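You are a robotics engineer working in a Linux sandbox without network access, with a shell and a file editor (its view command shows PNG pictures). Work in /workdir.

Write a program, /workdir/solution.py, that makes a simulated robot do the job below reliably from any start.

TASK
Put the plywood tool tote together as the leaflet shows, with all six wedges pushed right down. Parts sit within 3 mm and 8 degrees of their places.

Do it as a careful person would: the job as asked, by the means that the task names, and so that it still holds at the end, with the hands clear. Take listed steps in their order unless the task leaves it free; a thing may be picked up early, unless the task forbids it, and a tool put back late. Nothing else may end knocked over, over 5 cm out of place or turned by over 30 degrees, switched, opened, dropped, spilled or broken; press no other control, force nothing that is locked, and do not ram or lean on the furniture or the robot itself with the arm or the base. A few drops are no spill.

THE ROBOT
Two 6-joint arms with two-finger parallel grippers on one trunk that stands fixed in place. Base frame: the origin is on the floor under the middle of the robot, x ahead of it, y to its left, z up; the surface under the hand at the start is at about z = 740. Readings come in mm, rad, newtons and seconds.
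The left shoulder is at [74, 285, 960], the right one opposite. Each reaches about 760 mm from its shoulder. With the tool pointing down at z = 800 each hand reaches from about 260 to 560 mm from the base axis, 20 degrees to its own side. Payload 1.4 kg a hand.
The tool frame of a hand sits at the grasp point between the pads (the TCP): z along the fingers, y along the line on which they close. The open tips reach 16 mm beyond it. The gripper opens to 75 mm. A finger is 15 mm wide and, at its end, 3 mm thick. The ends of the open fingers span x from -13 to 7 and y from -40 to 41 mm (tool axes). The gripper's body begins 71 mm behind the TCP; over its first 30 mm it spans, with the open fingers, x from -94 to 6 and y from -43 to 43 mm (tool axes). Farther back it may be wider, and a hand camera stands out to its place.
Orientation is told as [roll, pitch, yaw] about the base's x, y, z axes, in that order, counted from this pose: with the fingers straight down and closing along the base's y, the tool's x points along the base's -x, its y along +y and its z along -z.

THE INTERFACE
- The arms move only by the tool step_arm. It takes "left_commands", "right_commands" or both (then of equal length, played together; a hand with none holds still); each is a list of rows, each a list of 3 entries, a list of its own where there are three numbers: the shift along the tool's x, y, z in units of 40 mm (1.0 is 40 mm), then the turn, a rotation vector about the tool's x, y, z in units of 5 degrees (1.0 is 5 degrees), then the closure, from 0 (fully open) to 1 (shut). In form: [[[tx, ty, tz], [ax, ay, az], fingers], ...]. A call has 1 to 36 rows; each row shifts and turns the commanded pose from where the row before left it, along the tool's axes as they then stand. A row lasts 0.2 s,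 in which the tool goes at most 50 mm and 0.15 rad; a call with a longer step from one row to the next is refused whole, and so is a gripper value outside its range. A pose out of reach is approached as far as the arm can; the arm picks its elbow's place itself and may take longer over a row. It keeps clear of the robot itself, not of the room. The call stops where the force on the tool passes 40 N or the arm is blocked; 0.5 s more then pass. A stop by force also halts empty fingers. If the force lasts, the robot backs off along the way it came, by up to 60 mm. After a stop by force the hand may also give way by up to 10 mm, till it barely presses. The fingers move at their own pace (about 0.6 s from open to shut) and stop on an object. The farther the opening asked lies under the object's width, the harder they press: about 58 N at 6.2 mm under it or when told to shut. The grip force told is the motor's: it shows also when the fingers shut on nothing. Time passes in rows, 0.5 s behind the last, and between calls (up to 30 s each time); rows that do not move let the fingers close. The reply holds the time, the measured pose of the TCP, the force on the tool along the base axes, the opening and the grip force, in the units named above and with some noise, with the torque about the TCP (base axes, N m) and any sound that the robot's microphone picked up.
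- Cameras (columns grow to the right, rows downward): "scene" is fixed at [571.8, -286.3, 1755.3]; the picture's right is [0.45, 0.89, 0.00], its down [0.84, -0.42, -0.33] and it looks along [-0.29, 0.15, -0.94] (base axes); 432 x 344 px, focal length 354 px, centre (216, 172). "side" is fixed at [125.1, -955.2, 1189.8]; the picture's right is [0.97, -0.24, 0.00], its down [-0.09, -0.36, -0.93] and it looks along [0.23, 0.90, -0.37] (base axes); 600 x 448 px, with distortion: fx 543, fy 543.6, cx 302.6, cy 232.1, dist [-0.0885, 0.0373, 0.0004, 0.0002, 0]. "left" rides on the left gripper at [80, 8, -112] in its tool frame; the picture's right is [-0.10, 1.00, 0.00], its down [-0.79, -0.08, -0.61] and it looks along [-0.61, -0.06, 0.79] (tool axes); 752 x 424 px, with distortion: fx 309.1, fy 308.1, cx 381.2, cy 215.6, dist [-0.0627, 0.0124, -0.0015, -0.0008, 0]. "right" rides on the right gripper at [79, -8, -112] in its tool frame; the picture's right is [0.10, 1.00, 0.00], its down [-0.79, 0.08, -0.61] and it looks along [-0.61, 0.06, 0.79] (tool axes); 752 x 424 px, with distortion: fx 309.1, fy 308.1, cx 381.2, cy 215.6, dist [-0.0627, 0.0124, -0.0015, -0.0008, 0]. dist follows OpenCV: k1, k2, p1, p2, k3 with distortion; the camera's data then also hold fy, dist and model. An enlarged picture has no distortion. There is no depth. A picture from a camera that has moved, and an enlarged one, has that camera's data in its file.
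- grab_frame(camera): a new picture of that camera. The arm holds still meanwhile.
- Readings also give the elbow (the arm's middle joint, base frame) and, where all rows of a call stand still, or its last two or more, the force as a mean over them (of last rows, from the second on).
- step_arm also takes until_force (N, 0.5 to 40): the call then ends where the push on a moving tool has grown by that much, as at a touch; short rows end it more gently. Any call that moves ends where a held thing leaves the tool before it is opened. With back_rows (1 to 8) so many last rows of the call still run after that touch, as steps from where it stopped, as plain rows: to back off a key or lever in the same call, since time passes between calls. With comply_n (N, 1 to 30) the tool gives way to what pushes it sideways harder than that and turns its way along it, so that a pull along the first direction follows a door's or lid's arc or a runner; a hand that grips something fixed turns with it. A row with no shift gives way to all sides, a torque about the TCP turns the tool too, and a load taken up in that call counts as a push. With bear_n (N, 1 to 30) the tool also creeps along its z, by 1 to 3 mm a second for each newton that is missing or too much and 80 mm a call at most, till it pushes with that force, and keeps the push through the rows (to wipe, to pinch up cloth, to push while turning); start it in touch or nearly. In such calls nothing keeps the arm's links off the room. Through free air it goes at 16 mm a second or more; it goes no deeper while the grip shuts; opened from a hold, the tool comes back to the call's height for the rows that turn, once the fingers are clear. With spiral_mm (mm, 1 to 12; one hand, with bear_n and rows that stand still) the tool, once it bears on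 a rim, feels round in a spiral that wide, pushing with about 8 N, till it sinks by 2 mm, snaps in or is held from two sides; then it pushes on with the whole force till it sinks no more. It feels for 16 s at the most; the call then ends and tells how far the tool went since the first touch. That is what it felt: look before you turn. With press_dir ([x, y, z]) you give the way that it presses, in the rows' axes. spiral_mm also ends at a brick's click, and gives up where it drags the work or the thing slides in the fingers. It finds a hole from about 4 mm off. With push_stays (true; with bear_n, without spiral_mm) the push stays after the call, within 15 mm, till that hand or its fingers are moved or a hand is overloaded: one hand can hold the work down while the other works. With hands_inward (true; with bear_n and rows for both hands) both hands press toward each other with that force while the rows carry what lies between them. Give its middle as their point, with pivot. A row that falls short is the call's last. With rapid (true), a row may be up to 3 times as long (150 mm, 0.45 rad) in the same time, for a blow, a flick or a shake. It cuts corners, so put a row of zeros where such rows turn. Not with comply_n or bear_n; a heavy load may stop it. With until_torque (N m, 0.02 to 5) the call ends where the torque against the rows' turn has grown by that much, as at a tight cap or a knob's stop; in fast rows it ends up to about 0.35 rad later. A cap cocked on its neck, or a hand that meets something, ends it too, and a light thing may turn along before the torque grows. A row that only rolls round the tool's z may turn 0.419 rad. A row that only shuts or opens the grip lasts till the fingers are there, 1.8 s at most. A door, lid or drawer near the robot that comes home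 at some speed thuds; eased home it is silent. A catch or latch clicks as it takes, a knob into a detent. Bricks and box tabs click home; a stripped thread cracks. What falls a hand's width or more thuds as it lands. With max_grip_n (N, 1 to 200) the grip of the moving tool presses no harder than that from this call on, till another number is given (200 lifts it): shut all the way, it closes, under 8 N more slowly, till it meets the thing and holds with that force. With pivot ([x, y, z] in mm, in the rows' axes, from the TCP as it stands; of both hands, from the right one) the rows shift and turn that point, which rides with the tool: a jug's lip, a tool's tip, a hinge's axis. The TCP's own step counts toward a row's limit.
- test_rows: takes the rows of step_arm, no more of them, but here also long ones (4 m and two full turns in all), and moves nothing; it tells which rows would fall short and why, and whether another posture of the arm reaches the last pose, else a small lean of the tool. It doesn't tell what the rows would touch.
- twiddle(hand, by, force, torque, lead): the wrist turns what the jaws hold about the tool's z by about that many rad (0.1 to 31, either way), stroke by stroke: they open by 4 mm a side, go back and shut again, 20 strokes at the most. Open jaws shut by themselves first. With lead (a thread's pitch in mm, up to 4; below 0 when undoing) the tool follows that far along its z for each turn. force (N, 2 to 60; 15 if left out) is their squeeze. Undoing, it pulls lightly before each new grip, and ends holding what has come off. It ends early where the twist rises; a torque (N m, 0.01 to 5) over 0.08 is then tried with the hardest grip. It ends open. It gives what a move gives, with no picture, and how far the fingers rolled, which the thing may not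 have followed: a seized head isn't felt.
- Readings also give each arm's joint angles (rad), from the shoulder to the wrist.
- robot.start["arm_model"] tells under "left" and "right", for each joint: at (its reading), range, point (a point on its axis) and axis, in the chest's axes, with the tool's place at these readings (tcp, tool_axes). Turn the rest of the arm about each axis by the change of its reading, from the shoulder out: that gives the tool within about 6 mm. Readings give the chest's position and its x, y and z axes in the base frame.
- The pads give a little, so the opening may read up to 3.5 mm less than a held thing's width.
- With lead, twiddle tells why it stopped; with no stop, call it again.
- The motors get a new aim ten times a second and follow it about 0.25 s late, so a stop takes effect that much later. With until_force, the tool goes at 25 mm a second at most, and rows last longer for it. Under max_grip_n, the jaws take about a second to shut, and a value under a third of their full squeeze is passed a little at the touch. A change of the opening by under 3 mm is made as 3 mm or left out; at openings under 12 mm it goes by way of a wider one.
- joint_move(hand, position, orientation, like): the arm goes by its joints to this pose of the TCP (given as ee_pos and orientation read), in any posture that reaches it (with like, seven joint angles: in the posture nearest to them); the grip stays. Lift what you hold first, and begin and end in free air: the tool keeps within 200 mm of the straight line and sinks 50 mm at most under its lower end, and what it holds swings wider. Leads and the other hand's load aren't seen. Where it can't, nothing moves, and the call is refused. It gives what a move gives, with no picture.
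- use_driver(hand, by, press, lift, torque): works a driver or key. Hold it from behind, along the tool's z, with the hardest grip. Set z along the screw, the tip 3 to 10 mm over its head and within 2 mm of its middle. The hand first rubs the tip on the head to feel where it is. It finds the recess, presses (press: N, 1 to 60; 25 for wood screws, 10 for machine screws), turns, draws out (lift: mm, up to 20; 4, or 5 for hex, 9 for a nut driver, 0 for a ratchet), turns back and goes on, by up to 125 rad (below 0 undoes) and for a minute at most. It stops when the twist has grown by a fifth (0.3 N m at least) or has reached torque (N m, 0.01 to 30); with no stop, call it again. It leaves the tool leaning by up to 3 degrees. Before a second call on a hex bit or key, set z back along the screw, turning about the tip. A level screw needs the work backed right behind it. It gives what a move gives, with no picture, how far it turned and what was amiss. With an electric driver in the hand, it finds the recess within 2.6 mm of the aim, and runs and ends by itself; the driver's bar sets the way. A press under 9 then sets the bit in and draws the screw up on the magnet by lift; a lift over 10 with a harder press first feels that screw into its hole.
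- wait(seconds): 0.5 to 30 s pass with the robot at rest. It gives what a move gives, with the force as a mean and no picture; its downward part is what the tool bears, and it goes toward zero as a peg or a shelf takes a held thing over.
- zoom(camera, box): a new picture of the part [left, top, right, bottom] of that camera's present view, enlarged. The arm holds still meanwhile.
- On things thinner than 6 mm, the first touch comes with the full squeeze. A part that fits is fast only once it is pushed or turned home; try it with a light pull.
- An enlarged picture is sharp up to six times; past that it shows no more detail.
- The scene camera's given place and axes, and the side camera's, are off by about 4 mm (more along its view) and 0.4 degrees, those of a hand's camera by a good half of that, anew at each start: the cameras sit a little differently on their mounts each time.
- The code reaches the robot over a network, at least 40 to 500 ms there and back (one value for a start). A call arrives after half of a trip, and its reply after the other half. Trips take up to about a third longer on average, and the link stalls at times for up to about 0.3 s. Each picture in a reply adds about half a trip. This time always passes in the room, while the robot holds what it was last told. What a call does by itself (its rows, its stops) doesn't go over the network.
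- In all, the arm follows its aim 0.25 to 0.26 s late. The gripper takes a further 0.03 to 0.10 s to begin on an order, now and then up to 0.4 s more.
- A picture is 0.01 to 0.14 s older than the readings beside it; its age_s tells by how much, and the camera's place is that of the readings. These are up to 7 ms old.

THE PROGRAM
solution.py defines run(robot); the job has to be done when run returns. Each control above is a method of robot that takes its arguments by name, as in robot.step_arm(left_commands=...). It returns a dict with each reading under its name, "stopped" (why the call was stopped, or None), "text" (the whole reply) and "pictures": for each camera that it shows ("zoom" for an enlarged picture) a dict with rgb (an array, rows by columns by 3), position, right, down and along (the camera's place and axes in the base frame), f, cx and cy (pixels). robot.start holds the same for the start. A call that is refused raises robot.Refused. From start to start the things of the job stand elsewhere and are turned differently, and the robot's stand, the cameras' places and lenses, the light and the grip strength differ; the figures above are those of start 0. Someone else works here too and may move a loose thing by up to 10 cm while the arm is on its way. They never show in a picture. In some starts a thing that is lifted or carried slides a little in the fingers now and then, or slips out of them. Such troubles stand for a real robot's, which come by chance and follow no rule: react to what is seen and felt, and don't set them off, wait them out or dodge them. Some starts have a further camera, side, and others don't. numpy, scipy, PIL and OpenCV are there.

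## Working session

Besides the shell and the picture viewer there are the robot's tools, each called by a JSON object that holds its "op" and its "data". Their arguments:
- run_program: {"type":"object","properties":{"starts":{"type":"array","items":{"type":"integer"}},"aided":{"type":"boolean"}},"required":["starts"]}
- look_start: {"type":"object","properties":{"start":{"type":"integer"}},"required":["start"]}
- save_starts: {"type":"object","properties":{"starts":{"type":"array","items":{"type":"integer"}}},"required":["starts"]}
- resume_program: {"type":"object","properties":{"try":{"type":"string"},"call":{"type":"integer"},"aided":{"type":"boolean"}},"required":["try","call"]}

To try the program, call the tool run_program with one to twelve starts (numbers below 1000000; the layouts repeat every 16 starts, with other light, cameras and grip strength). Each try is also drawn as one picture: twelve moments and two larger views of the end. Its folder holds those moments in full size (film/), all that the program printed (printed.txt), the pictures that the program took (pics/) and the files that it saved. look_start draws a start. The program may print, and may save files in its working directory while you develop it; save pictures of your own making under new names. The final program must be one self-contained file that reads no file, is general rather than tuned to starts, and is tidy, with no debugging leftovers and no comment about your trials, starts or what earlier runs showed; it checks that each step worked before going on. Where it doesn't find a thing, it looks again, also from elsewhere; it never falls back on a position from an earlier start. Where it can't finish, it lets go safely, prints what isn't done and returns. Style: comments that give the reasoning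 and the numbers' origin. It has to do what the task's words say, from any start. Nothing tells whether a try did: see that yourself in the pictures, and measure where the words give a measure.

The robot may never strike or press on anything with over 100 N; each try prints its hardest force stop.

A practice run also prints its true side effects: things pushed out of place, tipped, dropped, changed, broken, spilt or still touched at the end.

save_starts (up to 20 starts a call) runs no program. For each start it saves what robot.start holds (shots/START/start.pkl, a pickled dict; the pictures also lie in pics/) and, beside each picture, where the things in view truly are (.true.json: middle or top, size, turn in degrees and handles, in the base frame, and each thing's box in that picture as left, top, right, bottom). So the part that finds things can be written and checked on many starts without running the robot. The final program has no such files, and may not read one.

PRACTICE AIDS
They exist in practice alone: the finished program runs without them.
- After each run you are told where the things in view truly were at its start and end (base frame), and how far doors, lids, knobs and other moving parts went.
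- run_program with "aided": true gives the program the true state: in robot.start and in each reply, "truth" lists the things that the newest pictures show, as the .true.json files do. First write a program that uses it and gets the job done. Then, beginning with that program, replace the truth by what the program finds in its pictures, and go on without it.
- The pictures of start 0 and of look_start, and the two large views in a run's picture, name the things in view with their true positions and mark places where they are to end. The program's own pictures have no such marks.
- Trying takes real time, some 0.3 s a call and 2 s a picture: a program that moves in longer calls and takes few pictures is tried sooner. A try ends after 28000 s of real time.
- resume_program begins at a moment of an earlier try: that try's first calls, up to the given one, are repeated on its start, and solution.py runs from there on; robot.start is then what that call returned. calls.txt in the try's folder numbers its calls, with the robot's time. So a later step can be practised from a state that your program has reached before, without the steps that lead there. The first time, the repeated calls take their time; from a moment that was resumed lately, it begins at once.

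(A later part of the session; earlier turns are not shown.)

```bash
cd /workdir; cp tmp/solution_047.py solution.py; grep -v "  fit\|CHECKP" runs/053_start324/log.txt | cut -c1-170 | head -90
```

```text
[ 264  423.5] ===== end [533. 130. 740.] part [539. 383. 749.] left 1.7 left 0 ask 0.0 lean 40 w 9.0
[ 264  423.5]       route sag 0 False
[ 270  432.1] take miss 0.87 [ 1.75 -0.58 -1.49  0.06  0.01  0.02]
[ 271  433.6] gap 8.8
[ 273  435.7]      in hand [ 1.7 -0.  -1.5  0.3 -0.8 -0.1] (61, 0.8852459016393442)
[ 274  437.6] DEV: believes the planned grip
[ 274  437.6]       route sag 1 False
[ 276  440.1]      in hand [-39.3  -0.  -41.6   0.2   3.8   0. ] (64, 0.796875)
[ 276  440.1]       back off right [11.]
[ 280  446.0]      in hand [-50.7   0.1 -49.5   0.3  -0.2  -0.2] (280, 0.9392857142857143)
[ 281  451.3]       route sag 0.5 False
[ 283  455.1]      in hand [-51.1  -0.  -49.6   0.3  -0.    0.2] (62, 0.7580645161290323)
[ 284  457.1]   way holder left 0 ask 0.0
[ 285  457.1]      in hand [-55.4  -0.2 -50.5   0.3  -0.4   0.2] (59, 0.8983050847457628)
[ 285  457.1]    at [34.7 35. ] [[1.8, 1.4, 0.0], [1.8, 1.0, 0.0]] [-0.3 -0.3  0.5] bias [-0.  0. -0.  0.  0.  0.]
[ 287  460.1]      in hand [-55.4  -0.1 -50.4   0.3  -0.5   0.1] (59, 0.864406779661017)
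[ 287  460.1]    at [21.5 21.5] [[1.7, -0.4, 0.0], [1.7, -0.5, 0.0]] [0.2 0.  0.1] bias [-0.  0. -0.  0.  0.  0.]
[ 291  467.4]      in hand [-55.4  -0.1 -50.4   0.3  -0.5   0.1] (60, 0.9)
[ 291  467.4]    at [20.5 20.5] [[0.3, -0.1, 0.0], [0.3, -0.1, 0.0]] [0. 0. 0.] bias [-0.   0.1 -0.4 -0.2  0.  -0.1]
[ 293  470.2]      in hand [-55.4  -0.1 -50.4   0.4  -0.5   0.1] (59, 0.8983050847457628)
[ 293  470.2]    at [11.5 12.2] [[-4.3, -1.0, 0.0], [-4.3, -1.2, 0.0]] [ 0.1 -0.7  0.3] bias [-0.   0.1 -0.4 -0.2  0.  -0.1]
[ 295  472.9]      in hand [-55.1  -0.1 -50.4   0.4  -1.    0.1] (60, 0.9166666666666666)
[ 295  472.9]    at [1.3 0.9] [[1.2, -0.6, 0.0], [1.2, -1.0, 0.0]] [0.1 0.4 0.4] bias [-0.   0.1 -0.4 -0.2  0.  -0.1]
[ 297  475.0]      in hand [-55.   -0.  -50.4   0.4  -1.6   0.2] (60, 0.8666666666666667)
[ 297  475.0]    at [0.9 0.5] [[0.9, -0.4, 0.0], [0.9, -0.6, 0.0]] [0.1 0.4 0.2] bias [-0.   0.1 -0.4 -0.2  0.  -0.1]
[ 301  480.2]    left at [1.6 1.2] [[0.3, 1.3, 0.0], [0.3, 2.0, 0.0]] [-0.6  0.4 -0.7] (57, 0.7894736842105263)
[ 301  480.2] ===== end [534. 131. 740.] part [538. 383. 749.] left 1.7 left 0 ask 0.0 lean 40 w 9.0
[ 307  488.8] take miss 1.14 [-0.18  1.12 -2.86 -0.07 -0.44 -0.03]
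[ 308  490.7] gap 8.8
[ 310  492.8]      in hand [ 0.1 -0.2 -2.8  0.3 -0.4  0.3] (77, 0.6233766233766234)
[ 310  492.8]       route sag 1 False
[ 312  496.4]      in hand [-0.8 -0.2 -3.2  0.2  0.1 -0.1] (75, 0.76)
[ 313  498.8]   way end left 0 ask 0.0
[ 313  498.8]       route sag 0 False
[ 316  505.8] doubt with other 0.22887652306917586
[ 320  509.7]      in hand [-0.8 -0.2 -4.5  0.4 -1.1  0.2] (221, 0.8552036199095022)
[ 320  509.7]    at [48.9 49.1] [[-0.0, 3.7, -13.4], [-0.0, 3.7, -13.0]] [0.4 0.3 0.1] bias [-0.   0.  -0.1 -0.1  0.  -0. ]
[ 325  517.8]      in hand [-0.9 -0.2 -5.3  0.5 -1.   0.1] (208, 0.8413461538461539)
[ 325  517.8]    at [43.4 43.2] [[-0.0, -0.8, -2.1], [-0.0, -0.8, -2.0]] [ 0.1 -0.2 -0.2] bias [ 0.   0.1 -0.2  0.1  0.2  0.1]
[ 330  524.8]      in hand [-0.7  0.  -5.4  0.4 -0.9  0.2] (174, 0.8505747126436781)
[ 330  524.8]    at [10.5  8.9] [[-0.0, -0.1, -0.1], [-0.0, -0.2, -0.2]] [-0.1  2.8 -1.6] bias [ 0.   0.1 -0.2  0.1  0.2  0.1]
[ 333  528.3]      in hand [-0.9  0.1 -5.7  0.7 -0.8  0.1] (176, 0.8693181818181818)
[ 333  528.3]    at [0.3 0.4] [[-0.0, -0.4, 0.5], [-0.0, -0.4, 0.5]] [-0.   0.   0.1] bias [ 0.   0.1 -0.2  0.1  0.2  0.1]
[ 338  533.9]    left at [1.4 0.6] [[-0.0, 0.5, 1.0], [0.0, 0.5, 1.1]] [ 0.1  0.5 -0.8] (191, 0.8691099476439791)
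[ 340  537.8] Traceback (most recent call last):
  File "/workdir/dev/h.py", line 79, in guarded
    try: f()
         ~^^
  File "/workdir/dev/drive.py", line 39, in main
    if cfg.get('EXP'): exec(open(cfg['EXP']).read(),{**vars(h),'job':job,'robot':robot});return
                       ~~~~^^^^^^^^^^^^^^^^^^^^^^^^^^^^^^^^^^^^^^^^^^^^^^^^^^^^^^^^^^^^^
  File "<string>", line 16, in <module>
  File "/workdir/src/k_job.py", line 434, in work
    finished = self.attempt(self.step)
  File "/workdir/src/k_job.py", line 404, in attempt
    result, self.upset = action(), 0
                         ~~~~~~^^
  File "/workdir/dev/drive.py", line 16, in stepped
    try: return step(job)
                ~~~~^^^^^
  File "/workdir/src/k_job.py", line 398, in step
    self.take_next()
    ~~~~~~~~~~~~~~^^
  File "<string>", line 13, in tn
SystemError: ends done
```

```bash
cd /workdir && diff -r tmp/src_047 src; cat build.py; wc -l src/*.py; cmp solution.py tmp/solution_047.py && echo same
```

```text
diff -r tmp/src_047/f_find.py src/f_find.py
106a107,121
> def places_in_plane(picture, part, reach, keep=8):
>     """The best poses for a part that may have slid by reach, and turned, in the plane of its faces."""
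>     face = np.sign(apply(inv(part.T), picture.camera.T[:3, 3])[1])
>     e = part.shape.edge[np.maximum(face * part.shape.edge[:, 7], face * part.shape.edge[:, 10]) > 0.99]
>     e = e[np.random.default_rng(0).permutation(len(e))[:110]]
>     middle = part.shape.middle * (1, 0, 1) + np.median(e[:, 1]) * Y
>     flat = pose(middle, rot(X * np.pi / 2))
>     points, along = apply(inv(flat), e[:, :3]), e[:, 3:6] @ flat[:3, :3]
>     spins = np.arange(-np.pi, np.pi, 1.5 * GRID / part.shape.radius)
>     outlines = np.array([np.c_[points @ rot(Z * spin)[:2].T, np.arctan2(along[:, 1], along[:, 0]) + spin, 0 * e[:, 0]]
>                          for spin in spins])
>     matches = best_matches(picture, [part.T @ flat], reach * np.array([-1, 1, -1, 1]), outlines, keep)
>     return [part.T @ flat @ pose(place, rot(Z * spins[k])) @ inv(flat) for k, place in matches]
> 
> 
diff -r tmp/src_047/i_plan.py src/i_plan.py
115c115,116
< ASKEW = {"wedge": WEDGE_ASKEW, "block": WEDGE_ASKEW, "bar": (0, [(0, 0, 0), (2, 0, 0), (4, 0, 0)]),
---
> ASKEW = {"wedge": WEDGE_ASKEW, "block": WEDGE_ASKEW,
>          "bar": (0, [(0, 0, 0), (2, 0, 0)]),        # rolled by 4.7 degrees it would jam in its window
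diff -r tmp/src_047/j_work.py src/j_work.py
60,61c60,63
<         pictures = self.views(arm, part, [], None, whole, self.picture)
<         fit = self.fit(pictures, {part: loose(*play, part.T)} if part.parent and part.home is None else {}, 3)
---
>         free = {part: loose(*play, part.T)} if part.parent and part.home is None else {}
>         if part is arm.other.held:      # it may have sagged in those fingers
>             free = {part: self.in_hand(arm.other, 3 if whole else 1)}
>         fit = self.fit(self.views(arm, part, [], None, whole, self.picture), free, 3)
117c119,123
<             self.watch(arm, [other.camera], points, True, 2)
---
>         eye = other.camera if corners else self.scene
>         fit = self.watch(arm, [eye], points, True, 2)
>         if part.shape in HOLDER_SLOTS and not fit.agrees([part], 25, 0.55):
>             self.seek_in_hand(arm, [fit.pictures[0], self.picture(eye)])
>         if corners:
119,120c125,132
<         else:
<             self.watch(arm, [self.scene], points, True, 2)
---
> 
>     def seek_in_hand(self, arm, pictures):
>         """Places a panel that hangs by any part of it, at any angle. The last picture is the one from aside."""
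>         part, wide = arm.held, self.in_hand(arm, 3)
>         places = [inv(arm.hand.T) @ T for T in places_in_plane(pictures[-1], part, 1.5 * part.shape.radius)]
>         self.place(pictures, part, [(local, wide) for local in [part.local] + places])
>         arm.lie = part.local
>         say("     sought in hand", (difference(inv(part.local @ arm.grasp["T"]), np.eye(4)) / SHIFT_TURN).round(1))
diff -r tmp/src_047/k_job.py src/k_job.py
259c259
<         options = [[arm.goal]] * (arm.tries <= 2) + (places if arm.tries <= 3 else places[::-1])
---
>         options = [[arm.goal]] * (arm.tries <= 2) + (places if arm.tries <= 3 else places[::-1]) * (arm.tries <= 6)
"""build.py [out] : one self-contained file from src/*.py, without the say() statements"""
import ast,glob,re,sys
parts=[]
for f in sorted(glob.glob('/workdir/src/*.py')):
    s=open(f).read();lines=s.split('\n');drop=set()
    for node in ast.walk(ast.parse(s)):
        if isinstance(node,ast.Expr) and isinstance(node.value,ast.Call) and getattr(node.value.func,'id','')=='say':
            drop|=set(range(node.lineno-1,node.end_lineno))
    parts.append('\n'.join(l for i,l in enumerate(lines) if i not in drop).strip('\n'))
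text=re.sub(r'\n{4,}','\n\n\n','\n\n\n'.join(parts))+'\n'
compile(text,'solution.py','exec');assert 'say(' not in text
open(sys.argv[1] if len(sys.argv)>1 else '/workdir/solution.py','w').write(text)
print(text.count('\n'),'lines; longest',max(map(len,text.split('\n'))))
   109 src/a_base.py
   163 src/b_shapes.py
   269 src/c_fit.py
    66 src/d_kin.py
   370 src/e_arm.py
   228 src/f_find.py
   301 src/g_bench.py
   216 src/h_survey.py
   530 src/i_plan.py
   475 src/j_work.py
   447 src/k_job.py
  3174 total
same
```

```bash
cd /workdir && python build.py && cp solution.py tmp/solution_054.py && rm -rf tmp/src_054 && cp -r src tmp/src_054 && python -m pyflakes solution.py 2>/dev/null | head; diff tmp/solution_047.py solution.py | head -80; cat dev/chk.py
```

```text
3148 lines; longest 120
1083a1084,1098
> def places_in_plane(picture, part, reach, keep=8):
>     """The best poses for a part that may have slid by reach, and turned, in the plane of its faces."""
>     face = np.sign(apply(inv(part.T), picture.camera.T[:3, 3])[1])
>     e = part.shape.edge[np.maximum(face * part.shape.edge[:, 7], face * part.shape.edge[:, 10]) > 0.99]
>     e = e[np.random.default_rng(0).permutation(len(e))[:110]]
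>     middle = part.shape.middle * (1, 0, 1) + np.median(e[:, 1]) * Y
>     flat = pose(middle, rot(X * np.pi / 2))
>     points, along = apply(inv(flat), e[:, :3]), e[:, 3:6] @ flat[:3, :3]
>     spins = np.arange(-np.pi, np.pi, 1.5 * GRID / part.shape.radius)
>     outlines = np.array([np.c_[points @ rot(Z * spin)[:2].T, np.arctan2(along[:, 1], along[:, 0]) + spin, 0 * e[:, 0]]
>                          for spin in spins])
>     matches = best_matches(picture, [part.T @ flat], reach * np.array([-1, 1, -1, 1]), outlines, keep)
>     return [part.T @ flat @ pose(place, rot(Z * spins[k])) @ inv(flat) for k, place in matches]
> 
> 
1820c1835,1836
< ASKEW = {"wedge": WEDGE_ASKEW, "block": WEDGE_ASKEW, "bar": (0, [(0, 0, 0), (2, 0, 0), (4, 0, 0)]),
---
> ASKEW = {"wedge": WEDGE_ASKEW, "block": WEDGE_ASKEW,
>          "bar": (0, [(0, 0, 0), (2, 0, 0)]),        # rolled by 4.7 degrees it would jam in its window
2294,2295c2310,2313
<         pictures = self.views(arm, part, [], None, whole, self.picture)
<         fit = self.fit(pictures, {part: loose(*play, part.T)} if part.parent and part.home is None else {}, 3)
---
>         free = {part: loose(*play, part.T)} if part.parent and part.home is None else {}
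>         if part is arm.other.held:      # it may have sagged in those fingers
>             free = {part: self.in_hand(arm.other, 3 if whole else 1)}
>         fit = self.fit(self.views(arm, part, [], None, whole, self.picture), free, 3)
2350c2368,2372
<             self.watch(arm, [other.camera], points, True, 2)
---
>         eye = other.camera if corners else self.scene
>         fit = self.watch(arm, [eye], points, True, 2)
>         if part.shape in HOLDER_SLOTS and not fit.agrees([part], 25, 0.55):
>             self.seek_in_hand(arm, [fit.pictures[0], self.picture(eye)])
>         if corners:
2352,2353c2374,2380
<         else:
<             self.watch(arm, [self.scene], points, True, 2)
---
> 
>     def seek_in_hand(self, arm, pictures):
>         """Places a panel that hangs by any part of it, at any angle. The last picture is the one from aside."""
>         part, wide = arm.held, self.in_hand(arm, 3)
>         places = [inv(arm.hand.T) @ T for T in places_in_plane(pictures[-1], part, 1.5 * part.shape.radius)]
>         self.place(pictures, part, [(local, wide) for local in [part.local] + places])
>         arm.lie = part.local
2938c2965
<         options = [[arm.goal]] * (arm.tries <= 2) + (places if arm.tries <= 3 else places[::-1])
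---
>         options = [[arm.goal]] * (arm.tries <= 2) + (places if arm.tries <= 3 else places[::-1]) * (arm.tries <= 6)
"""chk.py : reads 'truly, at the end' lines on stdin; prints each part's miss in the floor's frame"""
import sys,re,numpy as np
for line in sys.stdin:
    if 'middle' not in line: continue
    tag=line.split(':')[0][:8]
    P=[(n.strip(),np.array(eval(p)),float(a)) for n,p,a in re.findall(r'([a-z ]+) middle (\[[^\]]*\]), turned (-?[\d.]+)',line)]
    _,c,a=[p for p in P if p[0]=='tote floor'][0]
    best=None
    for da in np.arange(-.5,.51,.1):   # the turn is told to a whole degree
        t=np.radians(a+da);R=np.array([[np.cos(t),np.sin(t),0],[-np.sin(t),np.cos(t),0],[0,0,1]])
        S={'handle bar':([(0,0,866)],0),'tote end':([(s*104.5,0,815) for s in(1,-1)],90),'tote side':([(0,s*55.5,803) for s in(1,-1)],0),
           'tote divider':([(s*33.3,0,803) for s in(1,-1)],90),'wedge':([(s*116,y,z) for s in(1,-1) for y,z in((30,778),(-30,778),(0,876))],0)}
        out=[];used=set()
        for n,p,b in P:
            if n in S:
                l=R@(p-c*(1,1,0));d=[np.linalg.norm(l-np.array(s)) for s in S[n][0]];k=int(np.argmin(d));used.add((n,k))
                out.append((d[k],abs((b-a-S[n][1]+90)%180-90),abs(l[2]-S[n][0][k][2]),n))
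        if best is None or max(out)[0]<max(best)[0]: best=out
    print(tag,'seats filled',len(used),'of 13; worst mm %.1f (%s)'%(max(best)[0],max(best)[3]),'worst deg',max(o[1] for o in best),'worst z',max(o[2] for o in best))
```

{"op": "run_program", "data": {"starts": [400,401,402,403,404,405,406,407,408,409,410,411]}}

```text
start 400: the program ran to its end; ended at 1506 s after 968 calls; force stops 0; side effects: none; picture: runs/054_start400/film.png
truly, at the start (base frame, mm): tote floor middle [372.0, -170.0, 758.0], turned -85.0 degrees; handle bar middle [495.0, -148.0, 767.0], turned -97.0 degrees; tote end middle [362.0, 258.0, 824.0], turned -12.0 degrees; tote side middle [350.0, 205.0, 776.0], turned -12.0 degrees; tote divider middle [338.0, 151.0, 776.0], turned -12.0 degrees; tote end middle [379.0, -508.0, 824.0], turned -9.0 degrees; tote side middle [387.0, -454.0, 776.0], turned -9.0 degrees; tote divider middle [396.0, -399.0, 776.0], turned -9.0 degrees; wedge middle [187.0, 28.0, 763.0], turned -118.0 degrees; wedge middle [252.0, -7.0, 763.0], turned -114.0 degrees; wedge middle [188.0, -106.0, 763.0], turned 28.0 degrees; wedge middle [220.0, -143.0, 770.0], turned -90.0 degrees; wedge middle [276.0, -216.0, 746.0], turned -10.0 degrees; wedge middle [220.0, -235.0, 770.0], turned -90.0 degrees; wedge block middle [220.0, -120.0, 754.0], turned -90.0 degrees; right panel holder middle [387.0, -454.0, 752.0], turned -99.0 degrees
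truly, at the end (base frame, mm): tote floor middle [375.0, -89.0, 758.0], turned -89.0 degrees; handle bar middle [375.0, -89.0, 866.0], turned -89.0 degrees; tote end middle [372.0, 16.0, 815.0], turned 1.0 degrees; tote side middle [319.0, -90.0, 803.0], turned -89.0 degrees; tote divider middle [373.0, -55.0, 803.0], turned 1.0 degrees; tote end middle [377.0, -194.0, 815.0], turned 1.0 degrees; tote side middle [430.0, -87.0, 803.0], turned 91.0 degrees; tote divider middle [375.0, -123.0, 803.0], turned 1.0 degrees; wedge middle [408.0, -204.0, 778.0], turned -89.0 degrees; wedge middle [377.0, -205.0, 876.0], turned -89.0 degrees; wedge middle [343.0, 27.0, 778.0], turned 91.0 degrees; wedge middle [347.0, -206.0, 778.0], turned -89.0 degrees; wedge middle [402.0, 28.0, 778.0], turned -89.0 degrees; wedge middle [372.0, 27.0, 876.0], turned -89.0 degrees
Hitch: stopped in row 14 (right hand): the held thing left the tool; the commanded pose is now the measured one.
The tote is together and all six wedges are down.

start 401: the program ran to its end; ended at 1057 s after 729 calls; force stops 0; side effects: none; picture: runs/054_start401/film.png
truly, at the start (base frame, mm): tote floor middle [406.0, -15.0, 758.0], turned -97.0 degrees; handle bar middle [543.0, -81.0, 767.0], turned -87.0 degrees; tote end middle [425.0, 348.0, 824.0], turned -10.0 degrees; tote side middle [415.0, 294.0, 776.0], turned -10.0 degrees; tote divider middle [405.0, 240.0, 776.0], turned -10.0 degrees; tote end middle [392.0, -425.0, 824.0], turned -21.0 degrees; tote side middle [411.0, -374.0, 776.0], turned -21.0 degrees; tote divider middle [430.0, -322.0, 776.0], turned -21.0 degrees; wedge middle [239.0, 108.0, 763.0], turned 28.0 degrees; wedge middle [303.0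, 80.0, 763.0], turned -132.0 degrees; wedge middle [315.0, 33.0, 748.0], turned 126.0 degrees; wedge middle [270.0, -43.0, 770.0], turned -90.0 degrees; wedge middle [270.0, -89.0, 770.0], turned -90.0 degrees; wedge middle [238.0, -121.0, 763.0], turned -159.0 degrees; wedge block middle [270.0, -20.0, 754.0], turned -90.0 degrees; handle rest middle [543.0, -81.0, 749.0], turned -87.0 degrees
truly, at the end (base frame, mm): tote floor middle [402.0, -9.0, 758.0], turned -89.0 degrees; handle bar middle [402.0, -7.0, 866.0], turned -89.0 degrees; tote end middle [400.0, 97.0, 815.0], turned 1.0 degrees; tote side middle [346.0, -9.0, 803.0], turned -89.0 degrees; tote divider middle [401.0, 26.0, 803.0], turned 1.0 degrees; tote end middle [403.0, -112.0, 815.0], turned 1.0 degrees; tote side middle [457.0, -7.0, 803.0], turned 91.0 degrees; tote divider middle [402.0, -42.0, 803.0], turned 1.0 degrees; wedge middle [404.0, -123.0, 876.0], turned 91.0 degrees; wedge middle [370.0, 107.0, 778.0], turned 91.0 degrees; wedge middle [434.0, -124.0, 778.0], turned -89.0 degrees; wedge middle [400.0, 108.0, 876.0], turned -90.0 degrees; wedge middle [374.0, -125.0, 778.0], turned 91.0 degrees; wedge middle [429.0, 108.0, 778.0], turned 91.0 degrees
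The tote is together and all six wedges are down.

start 402: the program ran to its end; ended at 1392 s after 846 calls; force stops 0; side effects: none; picture: runs/054_start402/film.png
truly, at the start (base frame, mm): tote floor middle [516.0, 43.0, 758.0], turned -99.0 degrees; handle bar middle [644.0, 66.0, 767.0], turned -91.0 degrees; tote end middle [517.0, 422.0, 824.0], turned 2.0 degrees; tote side middle [518.0, 367.0, 776.0], turned 2.0 degrees; tote divider middle [519.0, 312.0, 776.0], turned 2.0 degrees; tote end middle [514.0, -370.0, 824.0], turned 0.0 degrees; tote side middle [515.0, -315.0, 776.0], turned 0.0 degrees; tote divider middle [515.0, -260.0, 776.0], turned 0.0 degrees; wedge middle [370.0, 145.0, 770.0], turned -90.0 degrees; wedge middle [336.0, 127.0, 763.0], turned 123.0 degrees; wedge middle [370.0, 53.0, 770.0], turned -90.0 degrees; wedge middle [370.0, 7.0, 770.0], turned -90.0 degrees; wedge middle [404.0, -19.0, 763.0], turned -177.0 degrees; wedge middle [403.0, -108.0, 763.0], turned -58.0 degrees; wedge block middle [370.0, 30.0, 754.0], turned -90.0 degrees; right panel holder middle [515.0, -315.0, 752.0], turned -90.0 degrees
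truly, at the end (base frame, mm): tote floor middle [491.0, 12.0, 758.0], turned -89.0 degrees; handle bar middle [490.0, 14.0, 866.0], turned -89.0 degrees; tote end middle [489.0, 117.0, 815.0], turned 1.0 degrees; tote side middle [546.0, 13.0, 803.0], turned -89.0 degrees; tote divider middle [490.0, 46.0, 803.0], turned 1.0 degrees; tote end middle [492.0, -92.0, 815.0], turned 1.0 degrees; tote side middle [435.0, 11.0, 803.0], turned 91.0 degrees; tote divider middle [491.0, -22.0, 803.0], turned 1.0 degrees; wedge middle [459.0, 128.0, 778.0], turned -90.0 degrees; wedge middle [519.0, 129.0, 778.0], turned 91.0 degrees; wedge middle [491.0, -102.0, 876.0], turned -89.0 degrees; wedge middle [463.0, -104.0, 778.0], turned -89.0 degrees; wedge middle [522.0, -104.0, 778.0], turned -89.0 degrees; wedge middle [488.0, 130.0, 876.0], turned -90.0 degrees
The tote is together and all six wedges are down.

start 403: the program ran to its end; ended at 1350 s after 750 calls; force stops 0; side effects: none; picture: runs/054_start403/film.png
truly, at the start (base frame, mm): tote floor middle [363.0, 34.0, 758.0], turned 77.0 degrees; handle bar middle [505.0, 60.0, 767.0], turned -88.0 degrees; tote end middle [359.0, 443.0, 824.0], turned 4.0 degrees; tote side middle [362.0, 388.0, 776.0], turned 4.0 degrees; tote divider middle [366.0, 333.0, 776.0], turned 4.0 degrees; tote end middle [332.0, -347.0, 824.0], turned 6.0 degrees; tote side middle [326.0, -293.0, 776.0], turned 6.0 degrees; tote divider middle [320.0, -238.0, 776.0], turned 6.0 degrees; wedge middle [193.0, 167.0, 763.0], turned -171.0 degrees; wedge middle [191.0, 75.0, 763.0], turned -98.0 degrees; wedge middle [224.0, 119.0, 770.0], turned -89.0 degrees; wedge middle [224.0, 73.0, 770.0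], turned -89.0 degrees; wedge middle [225.0, 27.0, 770.0], turned -89.0 degrees; wedge middle [225.0, -19.0, 770.0], turned -89.0 degrees; wedge block middle [224.0, 96.0, 754.0], turned -89.0 degrees; right panel holder middle [326.0, -293.0, 752.0], turned -84.0 degrees
truly, at the end (base frame, mm): tote floor middle [364.0, 12.0, 758.0], turned 90.0 degrees; handle bar middle [363.0, 11.0, 866.0], turned -90.0 degrees; tote end middle [363.0, 116.0, 815.0], turned 0.0 degrees; tote side middle [418.0, 12.0, 803.0], turned -90.0 degrees; tote divider middle [362.0, 45.0, 803.0], turned 0.0 degrees; tote end middle [364.0, -93.0, 815.0], turned 0.0 degrees; tote side middle [307.0, 11.0, 803.0], turned 90.0 degrees; tote divider middle [363.0, -23.0, 803.0], turned 0.0 degrees; wedge middle [393.0, 128.0, 778.0], turned 90.0 degrees; wedge middle [333.0, 128.0, 778.0], turned 90.0 degrees; wedge middle [364.0, -105.0, 876.0], turned -90.0 degrees; wedge middle [394.0, -104.0, 778.0], turned -90.0 degrees; wedge middle [362.0, 127.0, 876.0], turned -90.0 degrees; wedge middle [334.0, -105.0, 778.0], turned -90.0 degrees
Hitch: the wedge is not where it should be.
Hitch: the wedge is not where it should be.
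The tote is together and all six wedges are down.

start 404: the program ran to its end; ended at 1377 s after 814 calls; force stops 0; side effects: none; picture: runs/054_start404/film.png
truly, at the start (base frame, mm): tote floor middle [551.0, 44.0, 758.0], turned -85.0 degrees; handle bar middle [688.0, -6.0, 767.0], turned -88.0 degrees; tote end middle [537.0, 385.0, 824.0], turned 0.0 degrees; tote side middle [537.0, 330.0, 776.0], turned 0.0 degrees; tote divider middle [537.0, 275.0, 776.0], turned 0.0 degrees; tote end middle [571.0, -401.0, 824.0], turned 12.0 degrees; tote side middle [560.0, -347.0, 776.0], turned 12.0 degrees; tote divider middle [549.0, -293.0, 776.0], turned 12.0 degrees; wedge middle [451.0, 124.0, 763.0], turned 41.0 degrees; wedge middle [448.0, 28.0, 763.0], turned 16.0 degrees; wedge middle [450.0, -19.0, 763.0], turned -17.0 degrees; wedge middle [418.0, -16.0, 770.0], turned -89.0 degrees; wedge middle [454.0, -90.0, 763.0], turned -28.0 degrees; wedge middle [420.0, -108.0, 770.0], turned -89.0 degrees; wedge block middle [418.0, 7.0, 754.0], turned -89.0 degrees; left panel holder middle [537.0, 330.0, 752.0], turned -90.0 degrees
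truly, at the end (base frame, mm): tote floor middle [524.0, 17.0, 758.0], turned -88.0 degrees; handle bar middle [524.0, 19.0, 866.0], turned -88.0 degrees; tote end middle [520.0, 122.0, 815.0], turned 2.0 degrees; tote side middle [468.0, 15.0, 803.0], turned -88.0 degrees; tote divider middle [522.0, 51.0, 803.0], turned 2.0 degrees; tote end middle [527.0, -87.0, 815.0], turned 2.0 degrees; tote side middle [579.0, 19.0, 803.0], turned 92.0 degrees; tote divider middle [525.0, -17.0, 803.0], turned 2.0 degrees; wedge middle [490.0, 132.0, 778.0], turned 92.0 degrees; wedge middle [550.0, 134.0, 778.0], turned 92.0 degrees; wedge middle [519.0, 135.0, 876.0], turned -87.0 degrees; wedge middle [528.0, -97.0, 876.0], turned -88.0 degrees; wedge middle [558.0, -98.0, 778.0], turned -88.0 degrees; wedge middle [499.0, -100.0, 778.0], turned -88.0 degrees
The tote is together and all six wedges are down.

start 405: the program ran to its end; ended at 954 s after 619 calls; force stops 0; side effects: none; picture: runs/054_start405/film.png
truly, at the start (base frame, mm): tote floor middle [390.0, 138.0, 758.0], turned -82.0 degrees; handle bar middle [548.0, 46.0, 767.0], turned -95.0 degrees; tote end middle [436.0, 467.0, 824.0], turned 6.0 degrees; tote side middle [442.0, 413.0, 776.0], turned 6.0 degrees; tote divider middle [447.0, 358.0, 776.0], turned 6.0 degrees; tote end middle [404.0, -301.0, 824.0], turned 17.0 degrees; tote side middle [388.0, -249.0, 776.0], turned 17.0 degrees; tote divider middle [371.0, -196.0, 776.0], turned 17.0 degrees; wedge middle [274.0, 218.0, 770.0], turned -94.0 degrees; wedge middle [271.0, 172.0, 770.0], turned -94.0 degrees; wedge middle [268.0, 126.0, 770.0], turned -94.0 degrees; wedge middle [265.0, 80.0, 770.0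], turned -94.0 degrees; wedge middle [262.0, 34.0, 770.0], turned -94.0 degrees; wedge middle [259.0, -12.0, 770.0], turned -94.0 degrees; wedge block middle [267.0, 103.0, 754.0], turned -94.0 degrees; left panel holder middle [442.0, 413.0, 752.0], turned -84.0 degrees
truly, at the end (base frame, mm): tote floor middle [400.0, 58.0, 758.0], turned -91.0 degrees; handle bar middle [399.0, 57.0, 866.0], turned -91.0 degrees; tote end middle [401.0, 163.0, 815.0], turned -1.0 degrees; tote side middle [455.0, 57.0, 803.0], turned -91.0 degrees; tote divider middle [399.0, 92.0, 803.0], turned -1.0 degrees; tote end middle [398.0, -47.0, 815.0], turned -1.0 degrees; tote side middle [344.0, 58.0, 803.0], turned 89.0 degrees; tote divider middle [399.0, 24.0, 803.0], turned -1.0 degrees; wedge middle [431.0, 173.0, 778.0], turned -91.0 degrees; wedge middle [401.0, 174.0, 876.0], turned -91.0 degrees; wedge middle [371.0, 174.0, 778.0], turned 89.0 degrees; wedge middle [397.0, -59.0, 876.0], turned -91.0 degrees; wedge middle [369.0, -58.0, 778.0], turned -91.0 degrees; wedge middle [428.0, -59.0, 778.0], turned 90.0 degrees
The tote is together and all six wedges are down.

start 406: the program ran to its end; ended at 1121 s after 790 calls; force stops 0; side effects: none; picture: runs/054_start406/film.png
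truly, at the start (base frame, mm): tote floor middle [415.0, -61.0, 758.0], turned 95.0 degrees; handle bar middle [566.0, -146.0, 767.0], turned -80.0 degrees; tote end middle [437.0, 260.0, 824.0], turned -4.0 degrees; tote side middle [433.0, 205.0, 776.0], turned -4.0 degrees; tote divider middle [429.0, 150.0, 776.0], turned -4.0 degrees; tote end middle [474.0, -494.0, 824.0], turned 3.0 degrees; tote side middle [471.0, -439.0, 776.0], turned 3.0 degrees; tote divider middle [468.0, -384.0, 776.0], turned 3.0 degrees; wedge middle [273.0, -4.0, 770.0], turned -89.0 degrees; wedge middle [274.0, -50.0, 770.0], turned -89.0 degrees; wedge middle [321.0, -73.0, 746.0], turned 47.0 degrees; wedge middle [275.0, -142.0, 770.0], turned -89.0 degrees; wedge middle [240.0, -257.0, 763.0], turned 0.0 degrees; wedge middle [277.0, -234.0, 770.0], turned -89.0 degrees; wedge block middle [275.0, -119.0, 754.0], turned -89.0 degrees; left panel holder middle [433.0, 205.0, 752.0], turned -94.0 degrees
truly, at the end (base frame, mm): tote floor middle [400.0, -64.0, 758.0], turned 89.0 degrees; handle bar middle [399.0, -65.0, 866.0], turned -91.0 degrees; tote end middle [401.0, 41.0, 815.0], turned -1.0 degrees; tote side middle [344.0, -63.0, 803.0], turned -91.0 degrees; tote divider middle [400.0, -29.0, 803.0], turned -1.0 degrees; tote end middle [398.0, -169.0, 815.0], turned -1.0 degrees; tote side middle [455.0, -65.0, 803.0], turned 89.0 degrees; tote divider middle [398.0, -97.0, 803.0], turned -1.0 degrees; wedge middle [372.0, 53.0, 778.0], turned -91.0 degrees; wedge middle [401.0, 51.0, 876.0], turned -91.0 degrees; wedge middle [368.0, -179.0, 778.0], turned 89.0 degrees; wedge middle [431.0, 52.0, 778.0], turned -91.0 degrees; wedge middle [397.0, -181.0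, 876.0], turned 89.0 degrees; wedge middle [427.0, -180.0, 778.0], turned -91.0 degrees
The tote is together and all six wedges are down.

start 407: the program ran to its end; ended at 1027 s after 677 calls; force stops 0; side effects: none; picture: runs/054_start407/film.png
truly, at the start (base frame, mm): tote floor middle [515.0, 58.0, 758.0], turned 93.0 degrees; handle bar middle [665.0, 25.0, 767.0], turned -87.0 degrees; tote end middle [492.0, 437.0, 824.0], turned 13.0 degrees; tote side middle [504.0, 384.0, 776.0], turned 13.0 degrees; tote divider middle [517.0, 330.0, 776.0], turned 13.0 degrees; tote end middle [528.0, -356.0, 824.0], turned 21.0 degrees; tote side middle [508.0, -305.0, 776.0], turned 21.0 degrees; tote divider middle [488.0, -254.0, 776.0], turned 21.0 degrees; wedge middle [371.0, 150.0, 770.0], turned -83.0 degrees; wedge middle [377.0, 104.0, 770.0], turned -83.0 degrees; wedge middle [382.0, 59.0, 770.0], turned -83.0 degrees; wedge middle [388.0, 13.0, 770.0], turned -83.0 degrees; wedge middle [393.0, -33.0, 770.0], turned -83.0 degrees; wedge middle [399.0, -78.0, 770.0], turned -83.0 degrees; wedge block middle [385.0, 36.0, 754.0], turned -83.0 degrees; left panel holder middle [504.0, 384.0, 752.0], turned -77.0 degrees
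truly, at the end (base frame, mm): tote floor middle [508.0, 58.0, 758.0], turned 91.0 degrees; handle bar middle [507.0, 58.0, 866.0], turned -89.0 degrees; tote end middle [506.0, 162.0, 815.0], turned 1.0 degrees; tote side middle [452.0, 57.0, 803.0], turned -89.0 degrees; tote divider middle [507.0, 92.0, 803.0], turned 1.0 degrees; tote end middle [509.0, -47.0, 815.0], turned 1.0 degrees; tote side middle [563.0, 59.0, 803.0], turned 91.0 degrees; tote divider middle [508.0, 24.0, 803.0], turned 1.0 degrees; wedge middle [536.0, 175.0, 778.0], turned -89.0 degrees; wedge middle [476.0, 174.0, 778.0], turned -89.0 degrees; wedge middle [508.0, -58.0, 876.0], turned -89.0 degrees; wedge middle [505.0, 174.0, 876.0], turned -89.0 degrees; wedge middle [540.0, -58.0, 778.0], turned -89.0 degrees; wedge middle [480.0, -59.0, 778.0], turned -89.0 degrees
The tote is together and all six wedges are down.

start 408: the program ran to its end; ended at 1321 s after 773 calls; force stops 0; side effects: none; picture: runs/054_start408/film.png
truly, at the start (base frame, mm): tote floor middle [520.0, -188.0, 758.0], turned 77.0 degrees; handle bar middle [651.0, -169.0, 767.0], turned -89.0 degrees; tote end middle [553.0, 271.0, 824.0], turned -8.0 degrees; tote side middle [545.0, 217.0, 776.0], turned -8.0 degrees; tote divider middle [537.0, 163.0, 776.0], turned -8.0 degrees; tote end middle [509.0, -530.0, 824.0], turned -2.0 degrees; tote side middle [511.0, -475.0, 776.0], turned -2.0 degrees; tote divider middle [513.0, -420.0, 776.0], turned -2.0 degrees; wedge middle [426.0, 56.0, 746.0], turned 80.0 degrees; wedge middle [392.0, -44.0, 770.0], turned -92.0 degrees; wedge middle [391.0, -90.0, 770.0], turned -92.0 degrees; wedge middle [389.0, -136.0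, 770.0], turned -92.0 degrees; wedge middle [388.0, -182.0, 770.0], turned -92.0 degrees; wedge middle [387.0, -228.0, 770.0], turned -92.0 degrees; wedge block middle [390.0, -113.0, 754.0], turned -92.0 degrees; right panel holder middle [511.0, -475.0, 752.0], turned -92.0 degrees
truly, at the end (base frame, mm): tote floor middle [507.0, -82.0, 758.0], turned 89.0 degrees; handle bar middle [507.0, -83.0, 866.0], turned -91.0 degrees; tote end middle [510.0, 22.0, 815.0], turned -1.0 degrees; tote side middle [452.0, -81.0, 803.0], turned -91.0 degrees; tote divider middle [508.0, -48.0, 803.0], turned -1.0 degrees; tote end middle [506.0, -188.0, 815.0], turned -1.0 degrees; tote side middle [563.0, -84.0, 803.0], turned 89.0 degrees; tote divider middle [506.0, -116.0, 803.0], turned -1.0 degrees; wedge middle [480.0, 34.0, 778.0], turned 89.0 degrees; wedge middle [509.0, 33.0, 876.0], turned -90.0 degrees; wedge middle [539.0, 33.0, 778.0], turned -91.0 degrees; wedge middle [505.0, -199.0, 876.0], turned -91.0 degrees; wedge middle [535.0, -199.0, 778.0], turned -91.0 degrees; wedge middle [476.0, -198.0, 778.0], turned -91.0 degrees
The tote is together and all six wedges are down.

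start 409: the program ran to its end; ended at 952 s after 716 calls; force stops 0; side effects: none; picture: runs/054_start409/film.png
truly, at the start (base frame, mm): tote floor middle [456.0, 162.0, 758.0], turned -90.0 degrees; handle bar middle [597.0, 144.0, 767.0], turned -85.0 degrees; tote end middle [475.0, 483.0, 824.0], turned -6.0 degrees; tote side middle [470.0, 428.0, 776.0], turned -6.0 degrees; tote divider middle [464.0, 373.0, 776.0], turned -6.0 degrees; tote end middle [484.0, -283.0, 824.0], turned 32.0 degrees; tote side middle [454.0, -236.0, 776.0], turned 32.0 degrees; tote divider middle [425.0, -190.0, 776.0], turned 32.0 degrees; wedge middle [317.0, 186.0, 770.0], turned -90.0 degrees; wedge middle [316.0, 140.0, 770.0], turned -90.0 degrees; wedge middle [350.0, 73.0, 763.0], turned -125.0 degrees; wedge middle [316.0, 48.0, 770.0], turned -90.0 degrees; wedge middle [315.0, 2.0, 770.0], turned -90.0 degrees; wedge middle [287.0, -14.0, 763.0], turned -2.0 degrees; wedge block middle [316.0, 71.0, 754.0], turned -90.0 degrees; left panel holder middle [470.0, 428.0, 752.0], turned -96.0 degrees
truly, at the end (base frame, mm): tote floor middle [441.0, 89.0, 758.0], turned -90.0 degrees; handle bar middle [441.0, 88.0, 866.0], turned -90.0 degrees; tote end middle [441.0, 194.0, 815.0], turned 0.0 degrees; tote side middle [496.0, 89.0, 803.0], turned -90.0 degrees; tote divider middle [440.0, 123.0, 803.0], turned 0.0 degrees; tote end middle [441.0, -15.0, 815.0], turned 0.0 degrees; tote side middle [385.0, 89.0, 803.0], turned 90.0 degrees; tote divider middle [440.0, 55.0, 803.0], turned 0.0 degrees; wedge middle [410.0, 206.0, 778.0], turned -90.0 degrees; wedge middle [470.0, 206.0, 778.0], turned -90.0 degrees; wedge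 middle [441.0, 205.0, 876.0], turned -90.0 degrees; wedge middle [411.0, -27.0, 778.0], turned -90.0 degrees; wedge middle [471.0, -27.0, 778.0], turned -90.0 degrees; wedge middle [441.0, -28.0, 876.0], turned 90.0 degrees
The tote is together and all six wedges are down.

start 410: the program ran to its end; ended at 1229 s after 809 calls; force stops 0; side effects: none; picture: runs/054_start410/film.png
truly, at the start (base frame, mm): tote floor middle [526.0, -26.0, 758.0], turned -102.0 degrees; handle bar middle [654.0, 47.0, 767.0], turned -87.0 degrees; tote end middle [497.0, 402.0, 824.0], turned 8.0 degrees; tote side middle [505.0, 347.0, 776.0], turned 8.0 degrees; tote divider middle [513.0, 293.0, 776.0], turned 8.0 degrees; tote end middle [568.0, -350.0, 824.0], turned 6.0 degrees; tote side middle [562.0, -295.0, 776.0], turned 6.0 degrees; tote divider middle [557.0, -241.0, 776.0], turned 6.0 degrees; wedge middle [403.0, 179.0, 763.0], turned -85.0 degrees; wedge middle [326.0, 77.0, 748.0], turned -31.0 degrees; wedge middle [370.0, 53.0, 770.0], turned -90.0 degrees; wedge middle [370.0, 7.0, 770.0], turned -90.0 degrees; wedge middle [402.0, -49.0, 763.0], turned -53.0 degrees; wedge middle [370.0, -85.0, 770.0], turned -90.0 degrees; wedge block middle [370.0, 30.0, 754.0], turned -90.0 degrees; left panel holder middle [505.0, 347.0, 752.0], turned -82.0 degrees
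truly, at the end (base frame, mm): tote floor middle [491.0, -17.0, 758.0], turned -92.0 degrees; handle bar middle [490.0, -17.0, 866.0], turned -92.0 degrees; tote end middle [494.0, 87.0, 815.0], turned -1.0 degrees; tote side middle [546.0, -19.0, 803.0], turned 89.0 degrees; tote divider middle [492.0, 17.0, 803.0], turned -2.0 degrees; tote end middle [488.0, -122.0, 815.0], turned -2.0 degrees; tote side middle [435.0, -16.0, 803.0], turned -91.0 degrees; tote divider middle [490.0, -51.0, 803.0], turned -2.0 degrees; wedge middle [524.0, 98.0, 778.0], turned -91.0 degrees; wedge middle [465.0, 100.0, 778.0], turned 88.0 degrees; wedge middle [487.0, -133.0, 876.0], turned -92.0 degrees; wedge middle [493.0, 98.0, 876.0], turned -92.0 degrees; wedge middle [518.0, -134.0, 778.0], turned 88.0 degrees; wedge middle [459.0, -132.0, 778.0], turned -91.0 degrees
Hitch: stopped in row 6 (right hand): the held thing left the tool; the commanded pose is now the measured one.
The tote is together and all six wedges are down.

start 411: the program ran to its end; ended at 1536 s after 1021 calls; force stops 0; side effects: none; picture: runs/054_start411/film.png
truly, at the start (base frame, mm): tote floor middle [532.0, 37.0, 758.0], turned -84.0 degrees; handle bar middle [653.0, 12.0, 767.0], turned -96.0 degrees; tote end middle [486.0, 348.0, 824.0], turned -4.0 degrees; tote side middle [482.0, 294.0, 776.0], turned -4.0 degrees; tote divider middle [478.0, 239.0, 776.0], turned -4.0 degrees; tote end middle [498.0, -423.0, 824.0], turned 10.0 degrees; tote side middle [488.0, -369.0, 776.0], turned 10.0 degrees; tote divider middle [479.0, -315.0, 776.0], turned 10.0 degrees; wedge middle [366.0, 117.0, 770.0], turned -83.0 degrees; wedge middle [372.0, 71.0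, 770.0], turned -83.0 degrees; wedge middle [378.0, 25.0, 770.0], turned -83.0 degrees; wedge middle [384.0, -20.0, 770.0], turned -83.0 degrees; wedge middle [389.0, -66.0, 770.0], turned -83.0 degrees; wedge middle [380.0, -165.0, 763.0], turned 179.0 degrees; wedge block middle [381.0, 3.0, 754.0], turned -83.0 degrees; left panel holder middle [482.0, 294.0, 752.0], turned -94.0 degrees
truly, at the end (base frame, mm): tote floor middle [506.0, 3.0, 758.0], turned -88.0 degrees; handle bar middle [506.0, 3.0, 866.0], turned -88.0 degrees; tote end middle [503.0, 107.0, 815.0], turned 2.0 degrees; tote side middle [450.0, 1.0, 803.0], turned -88.0 degrees; tote divider middle [505.0, 37.0, 803.0], turned 2.0 degrees; tote end middle [509.0, -102.0, 815.0], turned 2.0 degrees; tote side middle [561.0, 5.0, 803.0], turned 92.0 degrees; tote divider middle [506.0, -31.0, 803.0], turned 2.0 degrees; wedge middle [473.0, 119.0, 778.0], turned -88.0 degrees; wedge middle [533.0, 120.0, 778.0], turned 92.0 degrees; wedge middle [539.0, -112.0, 778.0], turned -89.0 degrees; wedge middle [510.0, -113.0, 876.0], turned -89.0 degrees; wedge middle [502.0, 119.0, 876.0], turned -88.0 degrees; wedge middle [480.0, -114.0, 778.0], turned 92.0 degrees
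Hitch: the floor is not where it should be.
Hitch: the floor is not where it should be.
Hitch: the floor is not where it should be.
Hitch: the floor is not where it should be.
Hitch: the floor is not where it should be.
Hitch: the floor is not where it should be.
Hitch: the floor is not where it should be.
Hitch: the floor is not where it should be.
Hitch: the floor is not where it should be.
The tote is together and all six wedges are down.
```

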